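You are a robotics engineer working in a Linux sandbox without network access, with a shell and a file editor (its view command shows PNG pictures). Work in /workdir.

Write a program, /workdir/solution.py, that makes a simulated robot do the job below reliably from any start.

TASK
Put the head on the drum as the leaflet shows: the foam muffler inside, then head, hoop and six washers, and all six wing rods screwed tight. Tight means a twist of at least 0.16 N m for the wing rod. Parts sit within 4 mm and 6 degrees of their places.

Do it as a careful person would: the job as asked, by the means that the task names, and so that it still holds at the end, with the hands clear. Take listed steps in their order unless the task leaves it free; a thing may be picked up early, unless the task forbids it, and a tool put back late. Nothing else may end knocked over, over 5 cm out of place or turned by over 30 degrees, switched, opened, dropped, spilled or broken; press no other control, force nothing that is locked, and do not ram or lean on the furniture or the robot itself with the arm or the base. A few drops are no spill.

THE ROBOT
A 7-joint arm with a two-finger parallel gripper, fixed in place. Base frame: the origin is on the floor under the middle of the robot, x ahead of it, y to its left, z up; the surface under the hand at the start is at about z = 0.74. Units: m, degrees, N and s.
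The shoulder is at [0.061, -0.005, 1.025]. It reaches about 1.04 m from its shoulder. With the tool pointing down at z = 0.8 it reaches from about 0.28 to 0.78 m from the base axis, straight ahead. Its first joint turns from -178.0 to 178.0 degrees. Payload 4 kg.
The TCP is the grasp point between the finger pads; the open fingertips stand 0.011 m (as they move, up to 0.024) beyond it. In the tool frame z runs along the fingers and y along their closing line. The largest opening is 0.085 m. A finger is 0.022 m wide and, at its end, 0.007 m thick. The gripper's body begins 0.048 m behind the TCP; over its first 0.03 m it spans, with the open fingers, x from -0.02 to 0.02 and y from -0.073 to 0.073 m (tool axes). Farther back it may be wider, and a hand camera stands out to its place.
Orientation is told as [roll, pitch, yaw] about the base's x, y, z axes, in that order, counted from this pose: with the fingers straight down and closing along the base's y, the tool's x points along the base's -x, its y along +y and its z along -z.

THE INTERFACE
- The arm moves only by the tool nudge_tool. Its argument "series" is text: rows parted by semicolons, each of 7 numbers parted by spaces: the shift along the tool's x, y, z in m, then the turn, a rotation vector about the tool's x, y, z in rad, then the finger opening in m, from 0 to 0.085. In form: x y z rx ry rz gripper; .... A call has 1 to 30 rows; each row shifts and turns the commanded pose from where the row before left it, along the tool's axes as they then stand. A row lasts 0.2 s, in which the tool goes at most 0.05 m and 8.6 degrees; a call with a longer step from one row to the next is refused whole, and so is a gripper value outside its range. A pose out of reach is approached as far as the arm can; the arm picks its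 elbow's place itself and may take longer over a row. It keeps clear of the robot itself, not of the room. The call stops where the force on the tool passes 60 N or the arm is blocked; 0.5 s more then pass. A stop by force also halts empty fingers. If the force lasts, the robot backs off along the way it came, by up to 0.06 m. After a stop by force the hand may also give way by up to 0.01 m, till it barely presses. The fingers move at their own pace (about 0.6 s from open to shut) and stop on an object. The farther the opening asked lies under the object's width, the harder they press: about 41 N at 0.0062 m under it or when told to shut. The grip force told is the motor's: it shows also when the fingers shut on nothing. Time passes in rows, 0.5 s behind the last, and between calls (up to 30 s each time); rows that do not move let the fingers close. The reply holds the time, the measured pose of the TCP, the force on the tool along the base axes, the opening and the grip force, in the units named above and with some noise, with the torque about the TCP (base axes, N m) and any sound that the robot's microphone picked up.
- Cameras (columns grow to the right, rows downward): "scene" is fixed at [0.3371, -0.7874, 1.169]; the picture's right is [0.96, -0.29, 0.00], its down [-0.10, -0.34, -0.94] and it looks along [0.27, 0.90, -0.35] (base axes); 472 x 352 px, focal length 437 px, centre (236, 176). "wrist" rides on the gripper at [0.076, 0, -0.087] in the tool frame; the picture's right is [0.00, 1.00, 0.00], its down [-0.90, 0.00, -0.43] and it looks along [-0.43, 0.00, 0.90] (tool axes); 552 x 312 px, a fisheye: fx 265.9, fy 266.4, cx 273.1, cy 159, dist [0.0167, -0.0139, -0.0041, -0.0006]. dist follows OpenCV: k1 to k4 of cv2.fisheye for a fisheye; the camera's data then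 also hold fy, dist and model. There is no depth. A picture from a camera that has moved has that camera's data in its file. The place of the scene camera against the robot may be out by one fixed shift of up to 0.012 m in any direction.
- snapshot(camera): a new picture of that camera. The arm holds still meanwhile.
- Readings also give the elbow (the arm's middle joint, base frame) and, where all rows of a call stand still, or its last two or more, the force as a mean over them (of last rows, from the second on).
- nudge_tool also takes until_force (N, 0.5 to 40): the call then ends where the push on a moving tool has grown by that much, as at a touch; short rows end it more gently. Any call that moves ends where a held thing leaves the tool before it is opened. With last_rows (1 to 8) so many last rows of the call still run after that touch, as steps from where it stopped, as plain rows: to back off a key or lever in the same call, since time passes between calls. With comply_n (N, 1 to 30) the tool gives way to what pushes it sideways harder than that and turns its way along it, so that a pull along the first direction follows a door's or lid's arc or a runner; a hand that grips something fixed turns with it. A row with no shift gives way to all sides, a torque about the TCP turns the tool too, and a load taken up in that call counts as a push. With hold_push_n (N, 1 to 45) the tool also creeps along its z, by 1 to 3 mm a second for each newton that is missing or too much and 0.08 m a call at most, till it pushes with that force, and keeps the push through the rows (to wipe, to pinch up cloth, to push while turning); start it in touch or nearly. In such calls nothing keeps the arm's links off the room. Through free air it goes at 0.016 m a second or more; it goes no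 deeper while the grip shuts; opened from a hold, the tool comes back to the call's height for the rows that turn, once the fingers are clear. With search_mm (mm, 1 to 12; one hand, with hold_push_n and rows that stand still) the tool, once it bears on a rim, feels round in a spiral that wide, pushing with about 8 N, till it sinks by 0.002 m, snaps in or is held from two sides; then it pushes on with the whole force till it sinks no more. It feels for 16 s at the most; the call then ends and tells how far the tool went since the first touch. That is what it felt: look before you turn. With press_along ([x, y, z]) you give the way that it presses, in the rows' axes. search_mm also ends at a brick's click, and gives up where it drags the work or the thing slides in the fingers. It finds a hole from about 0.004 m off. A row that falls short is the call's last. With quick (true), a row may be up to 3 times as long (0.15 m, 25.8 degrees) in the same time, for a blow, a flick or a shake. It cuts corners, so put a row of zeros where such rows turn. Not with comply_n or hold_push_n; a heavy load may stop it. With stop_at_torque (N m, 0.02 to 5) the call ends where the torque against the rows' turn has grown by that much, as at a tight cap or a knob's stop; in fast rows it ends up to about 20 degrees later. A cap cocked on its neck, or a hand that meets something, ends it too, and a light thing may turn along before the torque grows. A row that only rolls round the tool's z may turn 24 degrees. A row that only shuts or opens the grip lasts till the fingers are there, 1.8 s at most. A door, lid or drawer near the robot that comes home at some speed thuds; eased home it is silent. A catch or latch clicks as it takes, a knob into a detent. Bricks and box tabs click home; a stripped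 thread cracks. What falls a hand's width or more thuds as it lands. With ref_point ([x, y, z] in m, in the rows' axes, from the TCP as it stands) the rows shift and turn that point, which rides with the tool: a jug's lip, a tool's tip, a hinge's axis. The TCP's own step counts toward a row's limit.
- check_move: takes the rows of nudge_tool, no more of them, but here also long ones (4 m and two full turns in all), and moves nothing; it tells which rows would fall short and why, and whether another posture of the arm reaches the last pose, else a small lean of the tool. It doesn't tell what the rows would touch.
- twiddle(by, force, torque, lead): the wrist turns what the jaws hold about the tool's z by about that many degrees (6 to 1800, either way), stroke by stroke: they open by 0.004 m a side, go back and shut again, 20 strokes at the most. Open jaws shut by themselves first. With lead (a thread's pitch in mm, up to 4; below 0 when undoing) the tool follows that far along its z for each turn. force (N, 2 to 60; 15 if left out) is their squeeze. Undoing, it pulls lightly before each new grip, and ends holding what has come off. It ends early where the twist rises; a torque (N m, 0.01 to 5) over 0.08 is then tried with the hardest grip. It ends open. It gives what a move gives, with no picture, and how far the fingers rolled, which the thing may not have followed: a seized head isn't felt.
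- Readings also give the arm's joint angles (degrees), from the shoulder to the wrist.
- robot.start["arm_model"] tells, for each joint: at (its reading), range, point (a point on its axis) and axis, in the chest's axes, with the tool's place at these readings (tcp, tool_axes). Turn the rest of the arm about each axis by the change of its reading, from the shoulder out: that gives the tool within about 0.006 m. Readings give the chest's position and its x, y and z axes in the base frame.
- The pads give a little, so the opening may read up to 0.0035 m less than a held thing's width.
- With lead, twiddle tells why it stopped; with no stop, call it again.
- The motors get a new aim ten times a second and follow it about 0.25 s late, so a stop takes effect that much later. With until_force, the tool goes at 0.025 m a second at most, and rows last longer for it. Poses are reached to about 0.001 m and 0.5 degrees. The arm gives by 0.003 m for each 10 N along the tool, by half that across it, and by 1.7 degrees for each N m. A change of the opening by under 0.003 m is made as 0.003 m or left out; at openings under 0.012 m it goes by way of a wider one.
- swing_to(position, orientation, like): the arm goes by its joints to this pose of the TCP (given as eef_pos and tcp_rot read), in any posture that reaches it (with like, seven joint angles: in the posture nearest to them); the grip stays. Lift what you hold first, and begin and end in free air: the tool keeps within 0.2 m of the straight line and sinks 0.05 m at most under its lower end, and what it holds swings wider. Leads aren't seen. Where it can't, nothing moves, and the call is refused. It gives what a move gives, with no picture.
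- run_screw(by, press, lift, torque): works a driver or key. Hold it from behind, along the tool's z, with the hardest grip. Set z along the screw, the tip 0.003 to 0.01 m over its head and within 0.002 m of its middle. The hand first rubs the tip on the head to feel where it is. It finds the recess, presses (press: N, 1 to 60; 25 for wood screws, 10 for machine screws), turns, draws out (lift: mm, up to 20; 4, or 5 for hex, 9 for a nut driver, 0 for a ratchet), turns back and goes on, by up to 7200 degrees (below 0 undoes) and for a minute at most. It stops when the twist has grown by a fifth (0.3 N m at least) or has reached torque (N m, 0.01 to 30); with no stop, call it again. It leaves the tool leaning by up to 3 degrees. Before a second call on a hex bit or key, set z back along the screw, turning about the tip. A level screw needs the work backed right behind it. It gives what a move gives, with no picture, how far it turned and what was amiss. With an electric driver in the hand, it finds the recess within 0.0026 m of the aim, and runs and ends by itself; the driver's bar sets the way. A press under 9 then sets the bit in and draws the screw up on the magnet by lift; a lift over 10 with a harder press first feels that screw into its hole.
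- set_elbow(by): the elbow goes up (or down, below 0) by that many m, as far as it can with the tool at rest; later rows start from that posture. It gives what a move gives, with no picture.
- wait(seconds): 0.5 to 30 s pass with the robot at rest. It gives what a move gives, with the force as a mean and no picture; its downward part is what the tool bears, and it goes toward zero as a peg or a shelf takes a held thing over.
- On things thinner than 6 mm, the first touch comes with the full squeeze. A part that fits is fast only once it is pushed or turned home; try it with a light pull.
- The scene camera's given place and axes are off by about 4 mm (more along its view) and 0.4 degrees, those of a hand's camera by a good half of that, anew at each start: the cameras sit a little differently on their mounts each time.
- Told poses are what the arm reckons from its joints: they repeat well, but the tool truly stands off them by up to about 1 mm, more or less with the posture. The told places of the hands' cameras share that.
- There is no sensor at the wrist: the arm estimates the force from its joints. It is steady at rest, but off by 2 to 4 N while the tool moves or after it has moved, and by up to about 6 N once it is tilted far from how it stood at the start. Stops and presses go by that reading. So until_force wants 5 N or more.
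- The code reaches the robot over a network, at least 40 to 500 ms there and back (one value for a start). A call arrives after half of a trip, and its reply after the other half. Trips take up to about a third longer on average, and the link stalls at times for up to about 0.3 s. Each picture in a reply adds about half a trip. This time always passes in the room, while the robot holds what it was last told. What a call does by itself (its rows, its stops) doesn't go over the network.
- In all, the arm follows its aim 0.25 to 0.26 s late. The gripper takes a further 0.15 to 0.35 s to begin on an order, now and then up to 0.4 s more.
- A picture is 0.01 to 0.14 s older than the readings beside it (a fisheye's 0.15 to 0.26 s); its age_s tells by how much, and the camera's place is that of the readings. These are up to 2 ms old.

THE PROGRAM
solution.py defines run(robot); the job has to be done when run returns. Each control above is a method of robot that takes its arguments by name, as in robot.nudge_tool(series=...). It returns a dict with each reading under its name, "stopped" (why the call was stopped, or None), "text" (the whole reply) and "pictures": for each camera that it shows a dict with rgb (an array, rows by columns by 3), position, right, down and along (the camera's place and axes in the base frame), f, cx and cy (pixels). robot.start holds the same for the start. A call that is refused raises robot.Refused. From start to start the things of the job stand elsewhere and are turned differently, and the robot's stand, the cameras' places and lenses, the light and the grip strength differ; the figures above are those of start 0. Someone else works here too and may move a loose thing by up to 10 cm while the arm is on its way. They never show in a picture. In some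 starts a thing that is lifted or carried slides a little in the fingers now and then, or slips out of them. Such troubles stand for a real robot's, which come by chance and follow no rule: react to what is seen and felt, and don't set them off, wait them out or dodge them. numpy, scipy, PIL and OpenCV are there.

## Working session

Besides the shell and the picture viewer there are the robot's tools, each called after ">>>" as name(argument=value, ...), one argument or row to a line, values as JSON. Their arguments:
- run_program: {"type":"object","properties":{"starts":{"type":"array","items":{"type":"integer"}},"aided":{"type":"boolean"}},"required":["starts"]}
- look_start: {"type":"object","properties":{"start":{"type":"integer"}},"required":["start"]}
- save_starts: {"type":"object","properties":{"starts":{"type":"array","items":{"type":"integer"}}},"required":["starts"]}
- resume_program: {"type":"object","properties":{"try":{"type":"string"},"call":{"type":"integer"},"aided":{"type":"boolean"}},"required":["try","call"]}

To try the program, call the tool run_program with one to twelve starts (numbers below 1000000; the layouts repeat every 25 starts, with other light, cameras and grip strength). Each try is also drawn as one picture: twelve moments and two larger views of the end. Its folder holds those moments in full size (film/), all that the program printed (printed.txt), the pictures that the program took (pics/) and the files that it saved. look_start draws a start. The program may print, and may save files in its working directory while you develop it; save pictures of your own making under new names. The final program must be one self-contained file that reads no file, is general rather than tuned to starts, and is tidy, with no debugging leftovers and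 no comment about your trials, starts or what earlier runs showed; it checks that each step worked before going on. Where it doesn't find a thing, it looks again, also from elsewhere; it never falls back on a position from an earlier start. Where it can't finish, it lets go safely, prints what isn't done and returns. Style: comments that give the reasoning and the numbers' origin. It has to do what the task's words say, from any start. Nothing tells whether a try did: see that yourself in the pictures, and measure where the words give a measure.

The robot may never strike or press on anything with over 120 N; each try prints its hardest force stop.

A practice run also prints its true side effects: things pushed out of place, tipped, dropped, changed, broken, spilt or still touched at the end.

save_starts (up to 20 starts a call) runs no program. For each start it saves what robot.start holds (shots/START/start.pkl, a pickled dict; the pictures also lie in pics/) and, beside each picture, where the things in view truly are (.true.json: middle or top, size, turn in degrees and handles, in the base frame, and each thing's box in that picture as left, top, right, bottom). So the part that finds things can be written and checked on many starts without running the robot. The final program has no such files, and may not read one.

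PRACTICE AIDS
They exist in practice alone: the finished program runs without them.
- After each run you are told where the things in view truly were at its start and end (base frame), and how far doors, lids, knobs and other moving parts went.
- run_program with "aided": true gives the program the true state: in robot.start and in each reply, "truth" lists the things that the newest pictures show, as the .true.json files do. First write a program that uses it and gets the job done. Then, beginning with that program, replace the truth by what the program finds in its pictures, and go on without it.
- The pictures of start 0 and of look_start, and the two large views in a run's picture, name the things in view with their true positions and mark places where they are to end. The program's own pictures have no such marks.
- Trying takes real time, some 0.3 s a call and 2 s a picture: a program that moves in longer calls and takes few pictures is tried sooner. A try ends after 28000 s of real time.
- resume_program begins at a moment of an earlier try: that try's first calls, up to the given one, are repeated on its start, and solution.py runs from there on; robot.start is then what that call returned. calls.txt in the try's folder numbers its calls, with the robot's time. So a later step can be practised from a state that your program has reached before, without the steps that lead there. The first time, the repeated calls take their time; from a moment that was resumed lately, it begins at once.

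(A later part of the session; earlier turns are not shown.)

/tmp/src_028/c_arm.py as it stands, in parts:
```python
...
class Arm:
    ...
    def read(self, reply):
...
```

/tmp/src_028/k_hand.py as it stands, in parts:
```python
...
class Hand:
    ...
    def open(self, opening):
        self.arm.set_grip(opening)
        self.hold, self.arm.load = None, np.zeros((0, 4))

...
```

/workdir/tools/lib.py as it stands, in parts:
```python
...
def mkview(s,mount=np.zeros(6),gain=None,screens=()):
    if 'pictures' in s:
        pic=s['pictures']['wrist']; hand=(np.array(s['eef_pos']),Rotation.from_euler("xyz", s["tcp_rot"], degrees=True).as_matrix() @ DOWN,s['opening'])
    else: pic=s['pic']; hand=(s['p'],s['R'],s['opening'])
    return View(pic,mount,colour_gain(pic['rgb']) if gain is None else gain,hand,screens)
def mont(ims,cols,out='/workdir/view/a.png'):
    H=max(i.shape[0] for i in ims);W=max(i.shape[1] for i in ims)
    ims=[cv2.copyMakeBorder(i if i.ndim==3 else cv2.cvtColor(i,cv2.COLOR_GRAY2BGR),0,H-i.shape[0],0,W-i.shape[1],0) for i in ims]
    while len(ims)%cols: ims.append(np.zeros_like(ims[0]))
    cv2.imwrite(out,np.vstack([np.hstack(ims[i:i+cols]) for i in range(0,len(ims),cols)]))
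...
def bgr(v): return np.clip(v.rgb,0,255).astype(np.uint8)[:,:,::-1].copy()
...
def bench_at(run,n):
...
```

```bash
cd /workdir; cat src/n_fasten.py src/o_run.py exp/hooks.py exp/k1.py; grep -n standing_rod -r src
```

```text
# ---------------------------------------------------------------------------- the washers

class Washers:
    ON_STRIP, ON_EAR = Board.STRIP_TOP + 0.0045, EAR_TOP + 0.0045      # heights of a washer's middle

    def __init__(self, hand):
        self.hand, self.bench, self.arm = hand, hand.bench, hand.arm
        self.seats = list(range(6))         # of the strip, where a washer may still be
        self.lost_at = None

    def inspect(self, k):
        """Looks at ear k. Tells whether it is "bare" or has a washer that is "seated" or "askew", and where."""
        bench = self.bench
        for attempt in range(3):
            ear = at(bench.ears()[k], self.ON_EAR)
            view = bench.look_at_lug(k, ear[2], other_way=attempt == 1)
            washer, level = washer_near(view, ear)
            if washer is None:
                place, share = bench.sight(view, EAR, bench.hoop, k)
                EARLOG(bench, k, place, share, None)
                if share > 0.5:
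                    return "bare", at(place, self.ON_EAR)
            else:
                EARLOG(bench, k, washer, level, ear)
                if level and np.linalg.norm(washer - ear) < 0.005:
                    return "seated", washer
            if attempt == 1:
                bench.locate_drum()
        if washer is None:
            raise Failed("an ear of the hoop is not in sight")
        return "askew", washer

    def upright_hold(self, p):
        """A hold from straight above, if can be with the tool turned as it is. The fingertips stop 2.5 mm over
        what the washer's body rests on."""
        tcp, balls = p + UP * (tip_reach(0.016) - 0.002), np.array([[0, 0, 0, 0.011]])
        for yaws in ([bearing(-self.arm.aim_R[:, 0])], bearing(p) + 180 + np.arange(-90, 91, 30)):
            holds = [(0, Hold(tcp, tool(yaw), 0.016, 0.03, UP, p, tool(yaw), balls, 0.012, 0.0025)) for yaw in yaws]
            for hold in ranked(holds, self.bench.solids(), self.arm, 0.0):
                return hold
        return None

    def turn_stray(self, washer):
        """Stands a stray washer on free table or, if no hold allows that, lays it there; tells where."""
        bench, arm = self.bench, self.arm
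        places = sorted(bench.free_places(0.05), key=lambda place: place[0] + 30 * np.linalg.norm(place[1] - washer.p))
        holds = list(islice(small_holds(washer, (ROUND_SIDE, HEIGHT), bench.fixed(), bench.loose(), arm, True), 10))
        for standing, hold in product((True, False), holds):
            across = np.cross(hold.R[:, 1], UP)
            # The corner of a leaning pad may reach lower than the washer, which then has a little way to fall.
            poses = [(cost + 7000 * fall, at(p, TABLE + 0.008 + fall), turn(UP, yaw) @ turn_onto(washer.axis, axis) @ washer.R)
                     for axis in ([-UP] if standing else [across, -across, heading(bearing(washer.axis))])
                     for (cost, p), yaw, fall in product(places[:3], range(0, 360, 30), (0, 0.003, 0.006, 0.009))]
            k = best_placing(hold, poses, bench.solids(), arm, 0.0)
            if k is not None:
                LOG('PLAN washer', standing, hold.width, 'lean %.0f' % angle(hold.R[:, 2], -UP), poses[k][1])
                self.hand.take(hold)
                self.hand.lay_down(poses[k][1:])
                return poses[k][1]
        raise Failed("a washer can't be got at")

    def take_stray(self, guess):
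        """Takes a washer that has left its place, after standing it on its stem if need be."""
        bench = self.bench
        known = [*bench.washers.values()] + [at(bench.board.washer_seats[k], self.ON_STRIP) for k in self.seats]
        for _ in range(5):
            washer = bench.locate_washer(guess, known)
            hold = angle(washer.axis, -UP) < 15 and self.upright_hold(washer.p)
            if hold:
                return self.hand.take(hold, lift=0.05)
            guess = self.turn_stray(washer)
        raise Mishap("a washer doesn't stay on its stem")

    def take_next(self):
        """Takes the next washer from the strip or, when that is empty, from where one was lost."""
        bench = self.bench
        while self.seats:
            seat = at(bench.board.washer_seats[self.seats.pop(0)], self.ON_STRIP)
            p, level = washer_near(bench.look_down(seat), seat)
            if p is not None:
                WASHLOG(p)
                hold = level and self.upright_hold(p)
                return self.hand.take(hold, lift=0.05) if hold else self.take_stray(p)
        self.take_stray(self.lost_at)

    def put_in(self, ear, R):
        """Feels the held washer's stem, 3 mm long, into the ear's hole, which leaves it under 1 mm of play."""
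        p, R = self.hand.hold.tool_pose(ear - 0.0005 * UP, R)
        self.bench.go(p + UP * 0.02, R)
        if not self.hand.feel_in(p, R, [np.zeros(3), *ring(0.0012, n=5), *ring(0.0024, n=8)], 0.007, 0.0022):
            raise Mishap("a washer didn't go into its ear")
        self.hand.let_go(0.026)

    def seat(self, k):
        """Sees to it that a washer sits in ear k, and notes just where."""
        bench = self.bench
        for _ in range(8):
            with self.hand.mending():
                bench.washers.pop(k, None)
                state, p = self.inspect(k)
                if state == "seated":
                    bench.washers[k] = p
                    return
                ear = p if state == "bare" else at(bench.ears()[k], self.ON_EAR)
                outward = bearing(ear - bench.hoop[0])
                R = min((tool(outward), tool(outward + 180)), key=lambda R: turn_between(R, self.arm.aim_R))
                if state == "askew":
                    self.take_stray(p)
                else:
                    self.take_next()
                self.put_in(ear, R)
                continue
            self.seats, self.lost_at = list(range(6)), self.hand.whereabouts(self.lost_at)      # put back, or lost
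        raise Failed("a washer doesn't sit in its ear")


# ---------------------------------------------------------------------------- screwing the rods in

class Screwing:
    THREAD = 0.809      # where a rod's tip meets the thread; six turns of 1 mm later it is tight
    TIGHT = 0.26        # N m: the 0.16 asked for, and several times the noise of the reading
    WIDE = 0.042        # the opening in which the fingers pass round a wing

    def __init__(self, hand, racking, washers):
        self.hand, self.racking, self.washers, self.bench, self.arm = hand, racking, washers, hand.bench, hand.arm
        self.turns = {}         # that each rod has made, by the number of its lug
        self.caught = set()     # the lugs whose rods have withstood a pull

    def next_rod(self):
        """Looks at the racked rod nearest to the drum; if there is none, all rods are sought and racked anew."""
        bench = self.bench
        for attempt in range(3):
            for old in bench.racked():
                rod = bench.check_hole(old.hole, [bearing(old.R[:, 0]), bearing(-old.R[:, 0])])
                if rod is not None:
                    bench.rods.remove(rod)
                    return rod
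            if attempt < 2:
                bench.locate_drum()
                self.racking.rack_all()
        raise Failed("a rod is missing")

    def insert(self, k):
        """Takes a rod from the rack and puts it through washer k into the lug."""
        bench, arm, hand = self.bench, self.arm, self.hand
        rod = self.next_rod()
        solids, seat = bench.solids(), bench.washers[k]
        place = at(seat, LUG_TOP + 0.004 + Rod.TIP)
        poses = [(0, place, frame(-UP, heading(bearing(seat) + yaw))) for yaw in range(0, 360, 15)]
        for hold in islice(small_holds(rod, (FLATS, ENDS), bench.fixed(), bench.loose(), arm, True), 12):
            i = best_placing(hold, poses, solids, arm, 0.002)
            if i is not None:
                break
        else:
            raise Failed("a rod in the rack can't be got at")
        PLAN(rod, hold, k, poses[i][1:])
        try:
            hand.take(hold, lift=0.055)
        except Mishap:
            bench.rods.append(rod)
            raise
        p, R = hold.tool_pose(*poses[i][1:])
        bench.go(p + UP * 0.035, R)
        # A rod that gives in the fingers swings about their closing line, so its tip is felt for across that.
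        across = unit(np.cross(R[:, 1], UP))
        if not hand.feel_in(p, R, np.outer([0, 0.004, -0.004, 0.008, -0.008], across), 0.028, 0.008):
            raise Mishap("a rod didn't go through its washer")
        if len(self.caught) < 2:        # the hoop is still loose, and comes along
            LOG('   drag', (at(bench.lugs()[k] - seat, 0) * 1000).round(1))
            arm.move(at(arm.aim_p + bench.lugs()[k] - seat, p[2]), step=0.001)
            place = at(bench.lugs()[k], place[2])
        arm.shift(-UP * 0.014, step=0.002, until_force=6)
        ST(arm, 'rod down %s' % ((arm.p - p) * 1000).round(1))
        hand.check()
        hand.open(self.WIDE)
        bench.screwed[k], self.turns[k] = Rod(at(place, self.THREAD + Rod.TIP), poses[i][2]), 0.0

    def find_wing(self, k):
        """Looks at rod k again, for the drum shifts a little when a rod comes tight. False if it is gone."""
        bench = self.bench
        for attempt in range(3):
            if attempt == 2:
                bench.locate_drum()
            place = bench.screwed[k].p
            rod = wing_near(bench.look_at_lug(k, place[2], other_way=attempt == 1), place)
            WINGLOG(bench, k, rod)
            if rod is not None:
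                bench.screwed[k] = rod
                return True
        if k not in self.caught:
            del bench.screwed[k]
        return k in self.caught

    def at_wing(self, k):
        """The TCP's place with the tool upright and the pads over all of the wing."""
        return self.bench.screwed[k].p + UP * (tip_reach(0.007) - 0.006)

    def take_wing(self, k):
        """Takes rod k by its wing's flats, with the tool upright and turned as far back as it can be in a
        stroke; tells by how much it can then turn on."""
        bench, arm = self.bench, self.arm
        rod, p = bench.screwed[k], self.at_wing(k)
        middle = bearing(rod.p) + 180       # of the strokes; there the last joint is in the middle of its range
        back = wrap(bearing(rod.R[:, 0]) - middle - 10, 180) + 10
        if np.linalg.norm(arm.p - p) > 0.006 or angle(arm.R[:, 2], -UP) > 2:
            if np.linalg.norm(arm.p - p) < 0.03:
                arm.shift(UP * 0.035, step=0.012)
            arm.grip = self.WIDE
            bench.go(p + UP * 0.04, tool(middle))
            arm.move(p, step=0.008, until_force=9)
            arm.report_trouble()
        arm.roll(wrap(bearing(-arm.aim_R[:, 0]) - middle) - back)
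        arm.refine(at_most=2)
        arm.move(p, tool(middle + back))
        if not 0.004 < arm.set_grip(0) < (0.016 if self.turns[k] > 5.8 else 0.01):     # a tight wing may stay aslant
            ST(arm, 'no wing')
            self.hand.let_go(self.WIDE)
            raise Mishap("the fingers missed a wing")
        return back + 90

    def twist(self):
        """The torque about the upright, as a mean at rest."""
        self.arm.rest(1.0)
        return self.arm.reply["ft_torque"][2]

    def stroke(self, k):
        """Turns rod k by up to half a turn, and keeps hold of it. True if it met with resistance."""
        bench, arm = self.bench, self.arm
        left, resists = self.take_wing(k), False
        while left > 1 and not resists:
            # The thread ends hard. Lest the drum turn or the wing pry the fingers off, that is neared in slow steps.
            by, before = min(left, max((5.93 - self.turns[k]) * 360, 23)), arm.aim_R
            arm.roll(by, by / 360000, 15 if self.turns[k] + by / 360 < 5.94 else 6, stop_at_torque=0.35)
            self.turns[k] += (wrap(bearing(before[:, 0]) - bearing(arm.aim_R[:, 0]) - 100) + 100) / 360
            left, resists = left - by, arm.stopped or arm.opening > 0.0078
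        bench.screwed[k] = Rod(at(bench.screwed[k].p, self.THREAD + Rod.TIP - min(self.turns[k], 6) / 1000),
                               frame(-UP, arm.aim_R[:, 1]))
        return resists

    def screw(self, k, turns):
        """Turns rod k till it has made that many turns in all, or is tight. True if it is."""
        arm = self.arm
        for _ in range(24):
            if self.turns[k] >= turns:
                break
            loaded = self.twist() if self.stroke(k) else None
            ST(arm, 'turns %.2f off %s' % (self.turns[k], ((arm.p - self.at_wing(k)) * 1000).round(1))) if loaded is not None or turns - self.turns[k] < .1 else 0
            arm.set_grip(self.WIDE)
            # The reading has an offset, which shows once the fingers are open.
            if loaded is not None and TWIST(loaded, self.twist()) > self.TIGHT:
                return True
        return False

    def withstands_pull(self, k):
        """Pulls by 2.5 mm, which is 8 N if the thread holds: not quite enough to tip the drum."""
        arm = self.arm
        self.take_wing(k)
        arm.rest()
        height, force = arm.p[2], arm.force[2]
        arm.shift(UP * 0.0025, step=0.001)
        arm.rest()
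        rise, pull = arm.p[2] - height, force - arm.force[2]
        LOG('      pull rise %.1f force %.1f' % (rise * 1000, pull))
        arm.shift(-UP * 0.0025, step=0.001)
        return rise < 0.0017 or pull > 3.5

    def start(self, k):
        """Sees to it that a rod is in lug k and that its thread has caught."""
        bench, arm = self.bench, self.arm
        for _ in range(6):
            with self.hand.mending():
                if k not in bench.screwed or not self.find_wing(k):
                    self.washers.seat(k)
                    self.insert(k)
                self.screw(k, self.turns[k] + 1.8)
                if self.withstands_pull(k):
                    self.caught.add(k)
                    if len(self.caught) == 2:
                        bench.hoop = at(bench.shell[0], EAR_TOP), bench.shell[1]
                    self.hand.let_go(self.WIDE)
                    return
                arm.follow([(arm.aim_p, arm.aim_R)] * 3, hold_push_n=8, search_mm=5)
                ST(arm, 'searched ' + arm.reply['text'][-300:])
                bench.screwed[k], self.turns[k] = Rod(at(arm.p, self.THREAD + Rod.TIP), bench.screwed[k].R), 0.0
                self.hand.let_go(self.WIDE)
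        raise Failed("a rod doesn't catch in its lug")

    def tighten(self, k):
        for _ in range(4):
            with self.hand.mending():
                if k not in self.caught or not self.find_wing(k):
                    self.start(k)
                tight = self.screw(k, max(self.turns[k], 6) + 2)
                self.hand.let_go(self.WIDE)
                if tight:
                    return
                self.caught.discard(k)
        raise Failed("a rod is not tight")


# ---------------------------------------------------------------------------- the job

def run(robot):
    bench = Bench(robot)
    hand = Hand(bench)
    racking, washers = Racking(hand), Washers(hand)
    parts, screwing = BigParts(hand, racking), Screwing(hand, racking, washers)
    crosswise = (3, 0, 2, 5, 1, 4)      # opposite rods in turn draw the hoop down evenly
    steps = [("finding the parts", bench.first_look),
             ("the muffler", parts.muffler_in),
             ("the head", parts.head_on),
             ("standing the rods in their rack", racking.rack_all),
             ("drawing the drum within reach", parts.draw_drum),
             ("measuring the lugs", bench.measure_lugs),
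             ("the hoop", parts.hoop_on),
             *[(f"washer {k + 1}", partial(washers.seat, k)) for k in range(6)],
             *[(f"starting rod {k + 1}", partial(screwing.start, k)) for k in crosswise],
             *[(f"tightening rod {k + 1}", partial(screwing.tighten, k)) for k in crosswise],
             ("pushing the drum back", parts.drum_back)]
    try:
        while steps:
            STEP(bench, steps[0][0])
            hand.persist(steps[0][1])
            steps.pop(0)
        print("The head is on the drum, and all six rods are tight.")
        STEP(bench, 'DONE')
    except Exception as trouble:        # whatever the cause, nothing is to be left hanging in the fingers
        TRACE(bench)
        print(f"Stopped because {trouble}. Not done: {', '.join(name for name, _ in steps)}.")
        with suppress(Failed, robot.Refused):
            hand.get_clear()

import pickle,time as _t
np.set_printoptions(precision=4, suppress=True, linewidth=200)
def LOG(*x):
    with open('log.txt','a') as f: print(*x,file=f)
def ST(a,tag=''):
    LOG('  ',tag,'| p',a.p,'err',((a.p-a.aim_p)*1000).round(1),'F',a.force,'op',a.opening,a.reply['grasp_force'],'q',a.q.round().astype(int),'t',a.reply['clock'], ('STOP '+a.stopped[:70]) if a.stopped else '', a.reply.get('sound',''))
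NS=[0]; TRUTH=[]; LIMIT=[3600]
def KEEP(b,rep):
    a=b.arm; NS[0]+=1
    if a.reply['clock']>LIMIT[0]: raise KeyError('watchdog')
    pickle.dump(dict(pic=rep['pictures']['wrist'],p=a.p,R=a.R,q=a.q,truth=rep.get('truth'),opening=a.opening,mount=b.mount,gain=b.gain,
        board=b.board and (*b.board.origin[:2],b.board.yaw),shell=b.shell,head=b.head,hoop=b.hoop,muffler=b.muffler,t=a.reply['clock']),open('shot_%03d.pkl'%NS[0],'wb'))
    TRUTH.append(rep.get('truth') or [])
def TRUE(name,near=None,n=1):
    ts=[t for T in TRUTH[:-n-1:-1] for t in T if name in t['name']]
    if not ts: return None
    return ts[0] if near is None else min(ts,key=lambda t:round(float(np.linalg.norm(np.array(t['centre'])-near)),3))
def SHOW(b,tag,rods=None):
    LOG(tag,'shot',NS[0],'t',b.arm.reply['clock'],'cpu %.0f'%_t.process_time())
    for rod in (b.rods if rods is None else rods)+REJ:
        c=rod.p+rod.axis*.0255; t=TRUE('rod',c,3 if rods is not None else 25)
        if any(rod is r for r in REJ) and rod.share<.3: continue
        LOG('     ','REJ' if any(rod is r for r in REJ) else 'rod',(b.board.local(c)*1000).round().astype(int),'hole',rod.hole,'tilt %.0f m %.0f s %.2f'%(angle(-rod.axis,UP),rod.merit,rod.share),
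            t and 'err %s tilt %d yaw %.0f'%(((c-t['centre'])*1000).round(1),t['tilt'],wrap(bearing(rod.R[:,0])-t['yaw'],180)))
    REJ.clear()
REJ=[]
def REJECT(rod,ok):
    if not ok: REJ.append(rod)
def PLAN(rod,hold,k,pose):
    p,R=hold.tool_pose(*pose)
    LOG('PLAN w',hold.width,'lean %.0f theta %.0f cam %.1f'%(angle(hold.R[:,2],-UP),angle(hold.R[:,2],rod.axis),hold.R[:,0]@rod.axis),'way',hold.way.round(1),'inner',hold.inner_p,'hole',k,'heading %.0f'%(bearing(R[:,2])),'crowded'*int(hold.crowded),'cpu %.0f'%_t.process_time())
def TRUE_ROD(b,hold):
    rod=Rod(*hold.thing_pose(b.arm.p,b.arm.R)); c=rod.p+rod.axis*.0255; t=TRUE('rod',c)
    if t: LOG('      in hand shot',NS[0],'true-model',((t['centre']-c)*1000).round(1),'tilt %d/%.0f'%(t['tilt'],angle(-rod.axis,UP)))
MID=dict(head=-.0065,hoop=.001,muffler=0,washer=-.0015,shell=-.021)
def CMP(name,p,R,n=1,period=60):
    c=p+MID[name]*(R[:,2] if name!='washer' else UP); t=TRUE(name,c,n)
    return t and 'true-model %s tilt %s/%.1f yaw %.1f'%(((t['centre']-c)*1000).round(1),t.get('tilt'),angle(R[:,2],UP),wrap(t.get('yaw',0)+90-bearing(R[:,0]),period))
def TRUE_HELD(b,hold,name,snap=True):
    if 'truth' not in b.robot.start: return
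    if snap: b.picture()
    LOG('      in hand shot',NS[0],name,CMP(name,*hold.thing_pose(b.arm.p,b.arm.R)))
def ROUND(b,shape,pose,views):
    name={DRUM:'hoop',SHELL:'shell',HOOP:'hoop',HEAD:'head'}[shape]
    p,R,share=fit(views,shape,*pose,FREE,(4,3,2,2))
    LOG('  located',name,'shot',NS[0],b.board.local(pose[0]),CMP(name,*pose,2),'| free %.2f'%share,((p-pose[0])*1000).round(1),'tilt %.1f'%angle(R[:,2],UP))
def MUFF(b,pose): LOG('  muffler shot',NS[0],b.board.local(pose[0]),'off centre',((pose[0]-b.shell[0])*1000).round(1),CMP('muffler',*pose,3))
def EARLOG(b,k,p,share,ear):
    t=TRUE('hoop'); e=None
    if t: e=min(np.array(t['centre'])+six()@turn(UP,t['yaw']+90).T,key=lambda e:np.linalg.norm(e-p))
    w=TRUE('washer',p)
    LOG('  ear',k,'shot',NS[0],'bare' if ear is None else 'washer-ear %s'%((p-ear)*1000).round(1)[:2],'%.2f'%share,'true ear-model',t and ((e-p)*1000).round(1)[:2],w and np.linalg.norm(w['centre']-p)<.03 and ('true washer',((w['centre']-p)*1000).round(1),w['tilt']))
def LUGLOG(b,near,far,c,s):
    t=TRUE('shell')
    LOG('  lugs shot',NS[0],'%.2f %.2f'%(c,s),'near',((near-b.lugs()[3])*1000).round(1),'far',((far-b.lugs()[0])*1000).round(1),'dist %.1f'%(np.linalg.norm(far-near)*1000),t and ('true-model',((t['centre']-(near+far)/2)*1000).round(1)[:2],round(wrap(t['yaw']+90-bearing(far-near),60),1)))
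def WINGLOG(b,k,rod):
    old=b.screwed[k]; t=TRUE('rod',old.p); s=TRUE('shell')
    LOG('  wing',k,'shot',NS[0],rod and 'moved %s %.0f'%(((rod.p-old.p)*1000).round(1)[:2],wrap(bearing(rod.R[:,0])-bearing(old.R[:,0]),180)),t and ('true',((t['centre']-(rod or old).p)*1000).round(1)[:2],t['centre'][2],t['tilt']),s and ('shell',s['centre'],s['yaw']))
def DROPPED(b):
    rep=b.robot.snapshot(camera='scene'); LOG('   DROPPED',b.arm.p,[(t['name'],t['centre'],t.get('tilt')) for t in rep.get('truth',[])])
def LAYOUT(robot):
    import json
    mine=sorted(tuple(t['centre']) for t in robot.start.get('truth',[]))
    def score(n):
        th=[t['centre'] for c in ('wrist','scene') for t in json.load(open('/workdir/shots/%d/pics/000_%s.true.json'%(n,c)))['things']]
        return sum(min(np.linalg.norm(np.array(th)-m,axis=1))<.002 for m in mine)
    return max(range(25),key=score) if mine else None
def WASHLOG(p): LOG('  washer shot',NS[0],CMP('washer',p,np.eye(3)))
def ROWS(a,end,leeway,detour):
    up=a.kin.with_elbow_up(end)
    if leeway>25 or np.abs(up-a.q)[3:].max()>25 or (abs(M_[1][2])>25 and len(ELB)<12):
        if abs(M_[1][2])>25: ELB.append(1)
        LOG('   rows',leeway,detour,'gave',M_[1].round(),'plan',end.round(),'elbow',a.q.round(),'plan',up.round(),'%.1fs'%(a.reply['clock']-M_[0]))
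ELB=[]
def NOWAY(a,p,R,solids):
    LOG('   NOWAY',a.q.round(),p,[g.round() for g in a.postures(p,R)])
    try: pickle.dump(dict(q=a.q,aim=(a.aim_p,a.aim_R),p=p,R=R,load=a.load,grip=a.grip,solids=[(type(s).__name__,s.__dict__) for s in solids]),open('noway_%d.pkl'%NS[0],'wb'))
    except Exception: pass
M_=[0,0]
def MARK(a): M_[:]=a.reply['clock'],a.q
def SWUNG(a,goal): LOG("   SWING %s -> %s %.0fs goal %s" % (M_[1].round(), a.q.round(), a.reply['clock'] - M_[0], goal.round()))
def TWIST(a,b): LOG('      twist',a,b); return abs(a-b)
def STRAY(b,w):
    t=TRUE('washer',w.p,3); LOG('  stray shot',NS[0],b.board.local(w.p),'tilt %.0f'%angle(w.axis,-UP),t and ('true',((t['centre']-w.p-.0015*w.axis)*1000).round(1),t['tilt']))
def STEP(b,n): LOG('=====',n,'t',b.arm.reply['clock'],'cpu %.0f'%_t.process_time())
def TRACE(b):
    import traceback; LOG(traceback.format_exc()); STEP(b,'FAILED')
def run(robot):
    import traceback; LIMIT[0]=700
    b=Bench(robot); hand=Hand(b); racking=Racking(hand); big=BigParts(hand,racking); arm=b.arm
    def step(n): LOG('=====',n,'t',b.arm.reply['clock'],'cpu %.0f'%_t.process_time())
    def elbow(by):
        t=arm.reply['clock']; q=arm.q; p=arm.p
        try: arm.read(robot.set_elbow(by=by)); LOG('elbow',by,q.round(),arm.q.round(),'dt %.1f'%(arm.reply['clock']-t),((arm.p-p)*1000).round(1),arm.reply['elbow'],arm.reply['text'][:150] if by==.3 else '')
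        except robot.Refused as e: LOG('refused',by,e)
    try:
        layout=LAYOUT(robot); LOG('layout',layout); rng=np.random.default_rng(layout)
        b.find_the_board(); b.calibrate()
        step('head'); big.head_on()
        step('draw'); big.draw_drum(); b.measure_lugs()
        step('hoop'); big.hoop_on()
        for i in range(2):
            step('spoil'); p,R=b.hoop; b.hoop=None
            hold=ranked(hoop_holds(p,R,FILM_TOP),b.solids(),arm,-.001)[2*i]; hand.grip(hold)
            out=unit(at(hold.p-p,0)); Rt=turn(np.cross(UP,-out),5); ang=rng.uniform(-9,9)
            d=-out*rng.uniform(.004,.012) if i==0 else np.zeros(3)
            P,Q=hold.tool_pose(p+UP*.009,Rt@R); arm.move(P,Q,step=.003,twist=1)
            P,Q=hold.tool_pose(p+UP*.009+d,turn(UP,ang)@Rt@R); arm.move(P,Q,step=.003,twist=1); LOG('spoilt by',d,ang); hand.let_go(.02); b.hoop=p,R
            step('hoop again'); big.hoop_on()
        step('DONE')
    except Exception: LOG(traceback.format_exc()); step('FAILED')
```

```bash
cd /workdir; cat src/m_parts.py; cat tools/lib.py tools/mk.sh tools/sub.py tools/sum.py; cat tools/mock.py | head -80
```

```text
# ---------------------------------------------------------------------------- muffler, head and hoop

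class BigParts:
    """Each step looks at its part, ends if that is in place, and else moves it and looks again."""

    def __init__(self, hand, racking):
        self.hand, self.racking, self.bench, self.arm = hand, racking, hand.bench, hand.arm
        self.home = None        # where the drum stood before it was drawn nearer

    def off_centre(self, p):
        return at(p - self.bench.shell[0], 0)

    def muffler_in(self):
        bench = self.bench
        guess = bench.muffler and bench.muffler[0]
        for _ in range(10):
            with self.hand.mending():
                bench.locate_shell()
                bench.locate_muffler(guess)
                p, R = bench.muffler
                # The ring leaves it 2.5 mm all round; standing on the ring, it would lean by 6 degrees.
                if np.linalg.norm(self.off_centre(p)) < 0.0035 and angle(R[:, 2], UP) < 4 \
                        and p[2] < SHELL_FLOOR + 0.034:
                    return
                guess = p
                guess = self.move_muffler(p, R)
            guess = self.hand.whereabouts(guess)
        raise Failed("the muffler is not in its ring")

    def move_muffler(self, p, R):
        """Stands the muffler in its ring or, if no hold allows that, puts it on the table; tells where."""
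        bench, arm = self.bench, self.arm
        bench.muffler = None
        solids = bench.solids()
        if angle(R[:, 2], UP) < 5:
            R = np.eye(3)
        holds = ranked(muffler_holds(p, R), solids, arm, 0.002)
        # Each place is 2 or 3 mm too low, so that the muffler surely touches.
        upright = [frame(end * UP, heading(yaw)) for end in (1, -1) for yaw in range(0, 360, 15)]
        level = turn_onto(R[:, 2], at(R[:, 2], 0) + 1e-6) @ R
        places = bench.free_places(0.07)
        in_ring = [(0, at(bench.shell[0], SHELL_FLOOR + 0.0275), axes) for axes in upright]
        standing = [(cost, at(place, TABLE + 0.028), axes) for cost, place in places for axes in upright[::2]]
        lying = [(cost, at(place, TABLE + 0.026), turn(UP, bearing(place) + yaw - bearing(level[:, 2])) @ level)
                 for cost, place in places for yaw in (60, 120, 240, 300)]
        for poses in (in_ring, standing, lying):
            for hold in holds[:48]:
                k = best_placing(hold, poses, solids, arm, 0.004)
                if k is not None:
                    LOG('PLAN muffler', 'ring' if poses is in_ring else 'stand' if poses is standing else 'lay', 'lean %.0f' % angle(hold.R[:, 2], -UP), hold.width)
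                    self.hand.take(hold)
                    self.hand.lay_down(poses[k][1:])
                    return poses[k][1]
        raise Failed("the muffler can't be got at")

    def head_on(self):
        bench, guess = self.bench, self.bench.head[0]
        for _ in range(8):
            with self.hand.mending():
                p, R = bench.head = bench.locate(HEAD, guess)
                guess = p
                if np.linalg.norm(self.off_centre(p)) < 0.15:
                    bench.locate_shell()
                off = np.linalg.norm(self.off_centre(p))
                if off < 0.003 and p[2] < FILM_TOP + 0.003 and angle(R[:, 2], UP) < 2:
                    return
                if off < 0.05:
                    self.shove_head(p)
                elif self.move_head(p, R):
                    guess = at(bench.shell[0], FILM_TOP)
                else:
                    self.racking.run(force=True)      # rods may lie where the hand has to go
            guess = self.hand.whereabouts(guess)
        raise Failed("the head is not on the shell")

    def move_head(self, p, R):
        """Hooks the far side of the head's ring over the shell's rim, with the finger under its near side
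        between two lugs, and draws that finger out. False if the head can't be got at."""
        bench, arm, hand = self.bench, self.arm, self.hand
        head, bench.head = bench.head, None
        solids = bench.solids()
        for hold in ranked(head_holds(p, R), solids, arm, -0.001)[:10]:
            poses = []
            for gap, aside in product(range(30, 360, 60), (-13, 0, 13)):
                ahead = bench.shell[1] @ heading(gap + aside)
                swing = angle(ahead, at(hold.R[:, 2], 0))       # a wide one would make the wrist turn the head over
                if swing < 50:
                    poses.append((0.3 * swing + 0.5 * abs(aside), at(bench.shell[0], FILM_TOP + 0.013) + 0.003 * ahead,
                                  turn(np.cross(UP, ahead), 7) @ frame(UP, np.cross(UP, ahead))))
            k = best_placing(hold, poses, solids, arm, -0.006)
            if k is not None:
                break
        else:
            bench.head = head
            return False
        LOG('PLAN head az %.0f dip %.0f to %.0f' % (bearing(hold.R[:, 2]) - bench.board.yaw, 90 - angle(hold.R[:, 2], -UP), bearing(poses[k][2][:, 0]) - bench.board.yaw))
        hand.take(hold, lift=0.13)
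        p, R = hold.tool_pose(*poses[k][1:])
        arm.move(arm.aim_p, turn_onto(hold.R[:, 2], at(hold.R[:, 2], 0)) @ hold.R, twist=4)
        bench.go(p + UP * 0.03, R)
        hand.check()
        back = -unit(at(R[:, 2], 0))
        arm.follow([(p, R), (p + 0.003 * back, R)], step=0.004)
        ST(arm, 'head down')
        arm.set_grip(0.026)
        arm.shift(-R[:, 2] * 0.03, step=0.004)
        hand.let_go(0.026, unit(UP + 0.4 * back))
        return True

    def shove_head(self, p):
        """Pushes a head that lies on the rim toward the middle, with both fingertips, till it drops on."""
        bench, arm = self.bench, self.arm
        inward = -unit(self.off_centre(p))
        arm.grip = 0.04
        for lean in (0, 15, 30):
            for side in (0, 180):
                R = turn(np.cross(p, UP), lean) @ tool(bearing(inward) + side)
                tip = at(bench.shell[0], 0.8215 + 0.011 * np.sin(np.radians(lean))) - 0.115 * inward
                end = tip - R[:, 2] * tip_reach(arm.grip)
                start = end - inward * (np.linalg.norm(self.off_centre(p)) + 0.012)
                if arm.reaches(start + UP * 0.04, R):
                    bench.go(start + UP * 0.04, R)
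                    arm.move(start, step=0.005, until_force=6)
                    arm.move(end, step=0.002, until_force=5)
                    ST(arm, 'shoved')
                    arm.follow([(arm.aim_p - 0.004 * inward, R), (arm.aim_p - 0.004 * inward + UP * 0.05, R)], step=0.01)
                    return
        raise Failed("the head's edge is out of reach")

    def hoop_on(self):
        bench, guess = self.bench, self.bench.hoop[0]
        for _ in range(8):
            with self.hand.mending():
                p, R = bench.hoop = bench.locate(HOOP, guess)
                guess = p
                miss = np.linalg.norm((bench.ears() - bench.lugs())[:, :2], axis=1).max()
                LOG('hoop miss %.1f' % (miss * 1000))
                # The first two rods will draw its ears the last few millimetres over the lugs.
                if miss < 0.007 and abs(p[2] - EAR_TOP) < 0.003 and angle(R[:, 2], UP) < 1.2:
                    return
                self.move_hoop(p, R)
                guess = at(bench.shell[0], EAR_TOP)
            guess = self.hand.whereabouts(guess)
        raise Failed("the hoop is not on the head")

    def move_hoop(self, p, R):
        """Hooks the hoop's far side over the head's ring, draws it back and lowers the near side. A hoop that
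        is on the head too far for a deep grip is not lifted, but slid round and pressed down."""
        bench, arm, hand = self.bench, self.arm, self.hand
        bench.hoop = None
        solids, (centre, axes) = bench.solids(), bench.shell
        on_head = np.linalg.norm(self.off_centre(p)) < 0.1
        for hold in ranked(hoop_holds(p, R, FILM_TOP if on_head else TABLE), solids, arm, -0.001):
            lifted, poses = hold.width > 0.005, []
            for k in range(1 if on_head else 6):
                level = axes @ turn(UP, 60 * k)
                ahead = unit(at(centre - hold.tool_pose(centre, level)[0], 0))
                # With its droop of a degree, the near side's skirt is just over the ring, the far side's 8 mm down it.
                poses.append((0, at(centre, EAR_TOP + 0.01), turn(np.cross(UP, ahead), 1.3) @ level) if lifted else
                             (0, at(centre, EAR_TOP + 0.002), level))
            k = best_placing(hold, poses, solids, arm, -0.001)
            if k is not None:
                break
        else:
            raise Failed("the hoop can't be got at")
        p, R = hold.tool_pose(*poses[k][1:])
        ahead = unit(at(centre - p, 0))
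        LOG('PLAN hoop', hold.width, on_head)
        if lifted:
            hand.take(hold, lift=0.05 if on_head else 0.12)
            bench.go(p + 0.003 * ahead + UP * 0.04, R)
            hand.check()
            TRUE_HELD(bench, hold, 'hoop')
            arm.move(p + 0.003 * ahead + UP * 0.02, step=0.012)
            arm.refine()
            arm.follow([(p + 0.003 * ahead, R), (p - 0.0025 * ahead, R)], step=0.003)
        else:
            hand.grip(hold)
            arm.move(p, R, step=0.002, twist=1.5)
        arm.shift(-UP * 0.018, step=0.002, until_force=5)
        ST(arm, 'hoop down')
        arm.move(at(p, arm.p[2] + 0.0005), step=0.002)
        hand.let_go(0.02)

    def draw_drum(self):
        """Draws the drum toward the shoulder by a lug, till the tool can stand upright over every lug."""
        bench, arm = self.bench, self.arm
        for _ in range(6):
            with self.hand.mending():
                bench.locate_shell()
                centre = bench.shell[0]
                self.home = centre if self.home is None else self.home
                bench.head = at(centre, FILM_TOP), np.eye(3)
                inward = unit(at(arm.kin.points[1] - centre, 0))
                far = max(bench.lugs(), key=lambda lug: -lug @ inward)
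                need = next(d for d in np.arange(0, 0.3, 0.005)
                            if arm.reaches(at(far + d * inward, 0.925), tool(bearing(far) + 180)))
                LOG('draw need', need)
                if need == 0:
                    return
                outward = unit(max(bench.lugs(), key=lambda lug: lug @ inward) - centre)
                R = tool(bearing(-outward), 10, 180)
                p = at(centre + 0.123 * outward, 0.792) - R[:, 2] * tip_reach(0.016)
                self.hand.grip(Hold(p, R, 0.016, 0.036, -R[:, 2], p, R, np.zeros((0, 4))))
                self.hand.hold = None       # it is not to be lifted, whatever happens
                # The drum takes about 8 N to slide, lags 4 mm behind the tool, and turns a little.
                arm.shift(inward * (need + 0.015), step=0.01)
                ST(arm, 'drawn')
                arm.shift(-inward * 0.003)
                self.hand.let_go(0.03, -R[:, 2])
                bench.shell = centre + inward * need, bench.shell[1]
                bench.head = at(bench.shell[0], FILM_TOP), np.eye(3)
        raise Failed("the far lugs are out of reach")

    def drum_back(self):
        bench = self.bench
        for _ in range(4):
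            bench.locate_drum()
            if np.linalg.norm(self.off_centre(self.home)) < 0.015:
                return
            self.push_drum_to(self.home)
        raise Failed("the drum is not back in its place")

    def push_drum_to(self, place):
        """Pushes the drum from inside the hoop's far wall, so that it trails straight behind the fingers."""
        bench, arm = self.bench, self.arm
        ahead = unit(self.off_centre(place))
        arm.set_grip(0)
        for lean, side in product((10, 15, 20, 25, 30), (90, -90)):
            R = tool(bearing(ahead), lean, side)
            # The shut fingertips are 14 mm thick, and go 3 mm over the film.
            tip = UP * (FILM_TOP + 0.003 + 0.007 * np.sin(np.radians(lean))) - R[:, 2] * tip_reach(0)
            start, end = at(bench.shell[0], 0) + 0.085 * ahead + tip, at(place, 0) + 0.099 * ahead + tip
            if arm.reaches(end + UP * 0.05, R) and arm.reaches(end, R):
                bench.go(start + UP * 0.04, R)
                arm.move(start, step=0.005, until_force=6)
                arm.move(end, step=0.008)
                ST(arm, 'pushed')
                arm.follow([(end - 0.012 * ahead, R), (end - 0.012 * ahead + UP * 0.07, R)], step=0.012)
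                return
import pickle,glob,sys,json
for f in sorted(glob.glob('/workdir/src/*.py'))+['/workdir/exp/hooks.py']: exec(compile(open(f).read(),f,'exec'))
LOG=print
np.set_printoptions(precision=4,suppress=True,linewidth=170)
def shots(run,pat='*'):
    return [pickle.load(open(f,'rb')) for f in sorted(glob.glob(f'/workdir/runs/{run}/shot_{pat}.pkl'))]
def circle(c,r,n=90):
    t=np.linspace(0,2*np.pi,n); return np.array(c)+r*np.stack([np.cos(t),np.sin(t),0*t],1)
def overlay(v,curves,sc=4,crop=None):
    im=cv2.resize(np.clip(v.rgb,0,255).astype(np.uint8),None,fx=sc,fy=sc,interpolation=cv2.INTER_CUBIC)[:,:,::-1].copy()
    cols=[(0,255,0),(255,0,255),(255,255,0),(0,0,255),(255,0,0),(0,255,255)]
    for i,c in enumerate(curves):
        u=(v.project(c)+0.5)*sc-0.5
        for x,y in u:
            if abs(x)<1e4 and abs(y)<1e4: cv2.circle(im,(int(x*16),int(y*16)),16,cols[i%6],-1,cv2.LINE_AA,4)
    if crop is not None:
        x,y,w,h=crop; x=int(np.clip(x-w/2,0,v.width-w)); y=int(np.clip(y-h/2,0,v.height-h))
        im=im[y*sc:(y+h)*sc,x*sc:(x+w)*sc]
    return im
def layout(s):
    th={}
    for cam in ['scene','wrist']:
        for t in json.load(open(f'/workdir/shots/{s%25}/pics/000_{cam}.true.json'))['things']:
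            th[(t['name'],tuple(t['centre']))]=t
    th=list(th.values()); yaw={5:45,6:-45}.get(s%25,0)
    sh=[t for t in th if any(n in t['name'] for n in ('shell','hoop','head'))][0]
    off=[0.035,0] if 'shell' in sh['name'] else [0.025,-0.295] if 'hoop' in sh['name'] else [0.022,0.295]
    return at(sh['centre'],0)-turn(UP,yaw)@[*off,0],yaw,th

def mkview(s,mount=np.zeros(6),gain=None,screens=()):
    if 'pictures' in s:
        pic=s['pictures']['wrist']; hand=(np.array(s['eef_pos']),Rotation.from_euler("xyz", s["tcp_rot"], degrees=True).as_matrix() @ DOWN,s['opening'])
    else: pic=s['pic']; hand=(s['p'],s['R'],s['opening'])
    return View(pic,mount,colour_gain(pic['rgb']) if gain is None else gain,hand,screens)
def mont(ims,cols,out='/workdir/view/a.png'):
    H=max(i.shape[0] for i in ims);W=max(i.shape[1] for i in ims)
    ims=[cv2.copyMakeBorder(i if i.ndim==3 else cv2.cvtColor(i,cv2.COLOR_GRAY2BGR),0,H-i.shape[0],0,W-i.shape[1],0) for i in ims]
    while len(ims)%cols: ims.append(np.zeros_like(ims[0]))
    cv2.imwrite(out,np.vstack([np.hstack(ims[i:i+cols]) for i in range(0,len(ims),cols)]))
def u8(x,lo=0,hi=1): return np.clip((x-lo)/(hi-lo)*255,0,255).astype(np.uint8)
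def bgr(v): return np.clip(v.rgb,0,255).astype(np.uint8)[:,:,::-1].copy()
class FakeRobot:
    class Refused(Exception): pass
    def __init__(s,start): s.start=pickle.load(open(f'/workdir/shots/{start%25}/start.pkl','rb'))
def bench_at(run,n):
    s=shots(run,'%03d'%n)[0]; b=Bench(FakeRobot(int(run.split('start')[1])))
    b.mount,b.gain=s['mount'],s['gain']; b.board=Board(*s['board'])
    b.shell,b.head,b.hoop,b.muffler=s['shell'],s['head'],s['hoop'],s['muffler']
    if b.head is not None and len(b.head)==3: b.head=(b.head,np.eye(3))
    if b.muffler is not None and len(b.muffler)==3: b.muffler=None
    a=b.arm; a.p,a.R,a.q=s['p'],s['R'],s['q']; a.rebase()
    return b,s
#!/bin/bash
cd /workdir; cat src/*.py exp/hooks.py exp/$1.py > solution.py; python3 -m py_compile solution.py
def sub(f,a,b):
    f='/workdir/'+f; s=open(f).read(); assert s.count(a)==1,(f,a,s.count(a)); open(f,'w').write(s.replace(a,b))
def cut(f,a,b,new):
    """replace from the start of a up to (not including) b"""
    f='/workdir/'+f; s=open(f).read(); assert s.count(a)==1,(f,a,s.count(a)); i=s.index(a); j=s.index(b,i) if b else len(s); open(f,'w').write(s[:i]+new+s[j:])
import sys,glob,re,collections
for d in sorted(glob.glob('/workdir/runs/%s_*'%sys.argv[1])):
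    L=open(d+'/log.txt').read().split('\n'); ph=collections.OrderedDict(); cur=None; t0=0; mis=collections.Counter(); n=collections.Counter()
    for l in L:
        m=re.match(r'===== (.*) t ([\d.]+) cpu',l)
        if m:
            if cur: ph[cur]=ph.get(cur,0)+float(m[2])-t0
            cur=m[1].replace('the ','').split()[0][:5]; t0=float(m[2])
        if l.startswith('MISHAP'): mis[cur+':'+re.sub(r' t [\d.]+$','',l[7:])[-22:]]+=1
        for k in ('SWING','REFUSED','NOWAY','survey','DROPPED','no plan','searched','rows 70','rows 300','PLAN w','PLAN hoop'):
            if l.strip().startswith(k): n[k]+=1
    print(d[-3:],' '.join('%s %d'%kv for kv in ph.items()),cur); print('     ',dict(n)); 
    if mis: print('     ',dict(mis))
"""kinematic dry run: no physics, vision stubbed"""
exec(open('/workdir/tools/lib.py').read())
class Mock:
    class Refused(Exception): pass
    def __init__(s,n):
        s.start=pickle.load(open(f'/workdir/shots/{n}/start.pkl','rb')); s.kin=Kinematics(s.start); s.q=np.array(s.start['joint angles'],float)
        s.p,s.R=s.kin.forward(s.q)[:2]; s.t=0; s.op=.085; s.width=lambda:0; s.roll=0; s.torque=0; s.stop=lambda o:False
    def rep(s,stopped=None):
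        return dict(eef_pos=s.p.copy(),tcp_rot=Rotation.from_matrix(s.R@DOWN.T).as_euler('xyz',degrees=True),wrist_force=[0,0,0],ft_torque=[0,0,s.torque*(s.op<.02)],opening=s.op,grasp_force=20,stopped=stopped,clock=s.t,text='',**{'joint angles':s.q.copy()})
    def nudge_tool(s,series,**o):
        rows=np.array([r.split() for r in series.split(';')],float); assert len(rows)<=30
        for r in rows:
            assert np.linalg.norm(r[:3])<=.0501 and np.degrees(np.linalg.norm(r[3:6]))<=(24 if not r[3:5].any() else 8.6) and 0<=r[6]<=.085,r
            s.p=s.p+s.R@r[:3]; s.R=s.R@Rotation.from_rotvec(r[3:6]).as_matrix(); s.t+=.2
            q=s.kin.solve(s.p,s.R,s.q,1)
            if q is None or s.kin.margin(q)<-8: print('   MOCK short',s.p,None if q is None else q.round())
            else: s.q=q
            s.op=max(r[6],s.width()) if r[6]<s.op else r[6]
            if s.stop(o): s.t+=.8; return s.rep('stop')
        s.t+=.8; return s.rep()
    def wait(s,seconds): s.t+=seconds+.3; return s.rep()
    def swing_to(s,position,orientation,like):
        
        if getattr(s,'refuse',0): raise s.Refused()
        s.p=np.array(position); s.R=Rotation.from_euler('xyz',orientation,degrees=True).as_matrix()@DOWN; s.q=s.kin.solve(s.p,s.R,like); s.t+=5; return s.rep()
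    def set_elbow(s,by): s.q=s.kin.with_elbow_up(s.q); s.t+=1.5; return s.rep()
    def snapshot(s,camera): s.t+=.5; return dict(pictures=s.start['pictures'])
for h in 'KEEP ROUND MUFF EARLOG WASHLOG WINGLOG LUGLOG SHOW DROPPED TRUE_ROD TRUE_HELD'.split(): globals()[h]=lambda *a:None
def setup(n):
    r=Mock(n); b=Bench(r); o,yaw,th=layout(n); b.set_board(Board(o[0],o[1],yaw)); hand=Hand(b); W=[0]
    g=hand.grip
    def grip(hold): W[0]=hold.width; g(hold); W[0]=.007
    hand.grip=grip; r.width=lambda:hand.hold.width if hand.hold else W[0]
    return r,b,hand
```

```bash
cd /workdir; cat > /tmp/a.py <<'E'
exec(open('/workdir/tools/lib.py').read())
ims=[]
for run,ns in (('028_start177',(35,36,37)),('028_start184',(32,33,34))):
    for n in ns:
        b,s=bench_at(run,n); v=mkview(s,b.mount,b.gain); ims.append(cv2.resize(bgr(v),None,fx=1.2,fy=1.2))
mont(ims,3)
E
python3 /tmp/a.py; grep -n "no plan" -B6 runs/028_start177/log.txt | cut -c1-170 | head -40; grep -n "no plan" -B5 runs/028_start184/log.txt | cut -c1-170 | head -24
```

```text
57-      REJ [-184  239  771] hole None tilt 97 m 191 s 0.31 err [21.   5.3 23.5] tilt 96 yaw -16
58-      REJ [-120  264  774] hole None tilt 52 m 14 s 0.36 err [-2.9 17.4  9.9] tilt 75 yaw 2
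59-      REJ [-236  219  745] hole None tilt 86 m 241 s 0.30 err [-31.6 -15.2  -2.1] tilt 96 yaw -58
60-      REJ [-206  230  749] hole None tilt 78 m 156 s 0.33 err [-1.4 -4.2  1.9] tilt 96 yaw -48
61-      REJ [-191  237  766] hole None tilt 41 m 201 s 0.40 err [13.3  3.2 19.5] tilt 96 yaw -69
62-      REJ [-121  258  771] hole None tilt 61 m 12 s 0.39 err [-3.1 11.9  7. ] tilt 75 yaw -9
63:no plan [-0.1218  0.2681  0.7788]
--
142-study shot 66 t 668.9 cpu 71
143-      rod [-142  217  789] hole 1 tilt 0 m 149 s 0.67 err [-0.3 -1.1 -0.5] tilt 0 yaw -1
144-      rod [-142  263  789] hole 2 tilt 0 m 206 s 0.70 err [-0.4 -0.  -0.5] tilt 0 yaw -1
145-      rod [-119  243  771] hole None tilt 75 m 200 s 0.44 err [-1.1 -3.6  7.4] tilt 75 yaw -21
146-      rod [-157  153  796] hole None tilt 52 m 175 s 0.53 err [-15.  -16.3   5.8] tilt 0 yaw -1
147-      REJ [-119  252  761] hole None tilt 75 m 2 s 0.43 err [-2.   5.7 -2.5] tilt 75 yaw 45
148:no plan [-0.1217  0.2672  0.7779]
--
151-      rod [-141  217  789] hole 1 tilt 0 m 130 s 0.73 err [ 0.  -1.2 -0.5] tilt 0 yaw 0
152-study shot 72 t 696.5 cpu 75
153-      rod [-142  217  789] hole 1 tilt 0 m 153 s 0.77 err [-0.4 -1.  -0.5] tilt 0 yaw -1
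154-      rod [-142  263  789] hole 2 tilt 0 m 203 s 0.76 err [-0.4  0.  -0.5] tilt 0 yaw -1
155-      rod [-119  244  766] hole None tilt 73 m 202 s 0.56 err [-1.4 -2.   1.9] tilt 75 yaw -24
156-      rod [-157  157  793] hole None tilt 44 m 181 s 0.60 err [-14.8 -12.2   3.1] tilt 0 yaw 0
157:no plan [-0.1222  0.2683  0.7734]
--
170-      rod [-142  217  790] hole 1 tilt 0 m 159 s 0.67 err [-0.1 -0.9 -0.5] tilt 0 yaw -1
171-      rod [-142  263  790] hole 2 tilt 0 m 207 s 0.62 err [-0.5  0.2 -0.5] tilt 0 yaw -2
172-      rod [-119  245  765] hole None tilt 71 m 196 s 0.53 err [-1.4 -1.5  1.2] tilt 75 yaw -23
173-      REJ [-119  244  773] hole None tilt 55 m 193 s 0.43 err [-1.2 -2.6  8.9] tilt 75 yaw 21
174-      REJ [-114  245  794] hole None tilt 139 m 181 s 0.36 err [ 3.4 -1.  29.9] tilt 75 yaw -9
175-      REJ [-121  248  781] hole None tilt 119 m 30 s 0.33 err [-3.5  1.6 17.3] tilt 75 yaw 16
176:no plan [-0.1223  0.2687  0.7735]
177-study shot 92 t 800.8 cpu 89
178-      rod [-142  217  790] hole 1 tilt 0 m 148 s 0.70 err [-0.4 -0.9 -0.5] tilt 0 yaw -1
179-      rod [-142  263  790] hole 2 tilt 0 m 209 s 0.68 err [-0.5  0.2 -0.5] tilt 0 yaw -1
180-      rod [-119  245  766] hole None tilt 74 m 182 s 0.51 err [-1.3 -1.6  1.6] tilt 75 yaw -26
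181-      rod [-156  158  794] hole None tilt 41 m 177 s 0.55 err [-13.7 -11.    3.6] tilt 0 yaw -1
182:no plan [-0.1224  0.2689  0.7727]
--
189-      rod [-119  245  766] hole None tilt 73 m 198 s 0.55 err [-1.4 -1.7  1.9] tilt 75 yaw -25
190-      rod [-153  160  795] hole None tilt 32 m 171 s 0.54 err [-10.7  -9.4   4.6] tilt 0 yaw -0
44-      REJ [-115  452  769] hole None tilt 27 m 140 s 0.30 err [-26.4 -12.4  22.5] tilt 96 yaw -79
45-      REJ [-96 459 751] hole None tilt 88 m 234 s 0.33 err [-7.5 -5.6  3.8] tilt 96 yaw 8
46-      REJ [-86 469 749] hole None tilt 78 m 142 s 0.49 err [2.9 4.7 1.9] tilt 96 yaw -31
47-      REJ [-87 469 751] hole None tilt 76 m 141 s 0.51 err [1.6 4.4 3.6] tilt 96 yaw -34
48-      REJ [-88 469 749] hole None tilt 81 m 143 s 0.52 err [0.8 4.2 1.9] tilt 96 yaw -23
49:no plan [-0.1704  0.4388  0.7546]
--
154-   probe [ 0.5 -2.2  0. ] short -0.0002 | p [0.4951 0.4252 0.8341] err [-0.3 -0.2 -0.2] F [-1.2  0.3  2.3] op 0.032 35.7 q [85 67 19 88 72 62 31] t 799.3  
155-study shot 66 t 818.7 cpu 80
156-      rod [-142  358  790] hole 4 tilt 0 m 195 s 0.73 err [-0.  -0.3 -0.5] tilt 0 yaw 1
157-      rod [-142  405  790] hole 5 tilt 0 m 252 s 0.81 err [-0.1  0.2 -0.5] tilt 0 yaw 3
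158-      rod [-174  414  748] hole None tilt 77 m 407 s 0.71 err [ 0.  -1.7 -0.8] tilt 78 yaw -1
159:no plan [-0.1703  0.4384  0.7538]
160-study shot 69 t 833.1 cpu 82
161-      rod [-142  358  790] hole 4 tilt 0 m 195 s 0.72 err [-0.  -0.4 -0.5] tilt 0 yaw 1
162-      rod [-142  405  790] hole 5 tilt 0 m 253 s 0.78 err [-0.2  0.2 -0.5] tilt 0 yaw 3
163-      rod [-174  414  748] hole None tilt 77 m 402 s 0.67 err [-0.2 -1.5 -1. ] tilt 78 yaw -1
164:no plan [-0.1705  0.4386  0.7536]
--
172-      rod [-174  414  748] hole None tilt 80 m 342 s 0.72 err [-1.1 -1.3 -0.6] tilt 78 yaw 1
173-study shot 83 t 910.0 cpu 90
174-      rod [-142  358  789] hole 4 tilt 0 m 204 s 0.71 err [-0.1 -0.3 -0.5] tilt 0 yaw 1
175-      rod [-141  405  789] hole 5 tilt 0 m 251 s 0.88 err [-0.1  0.3 -0.5] tilt 0 yaw 3
176-      rod [-173  414  748] hole None tilt 77 m 412 s 0.65 err [-0.1 -1.4 -1.3] tilt 78 yaw -1
```

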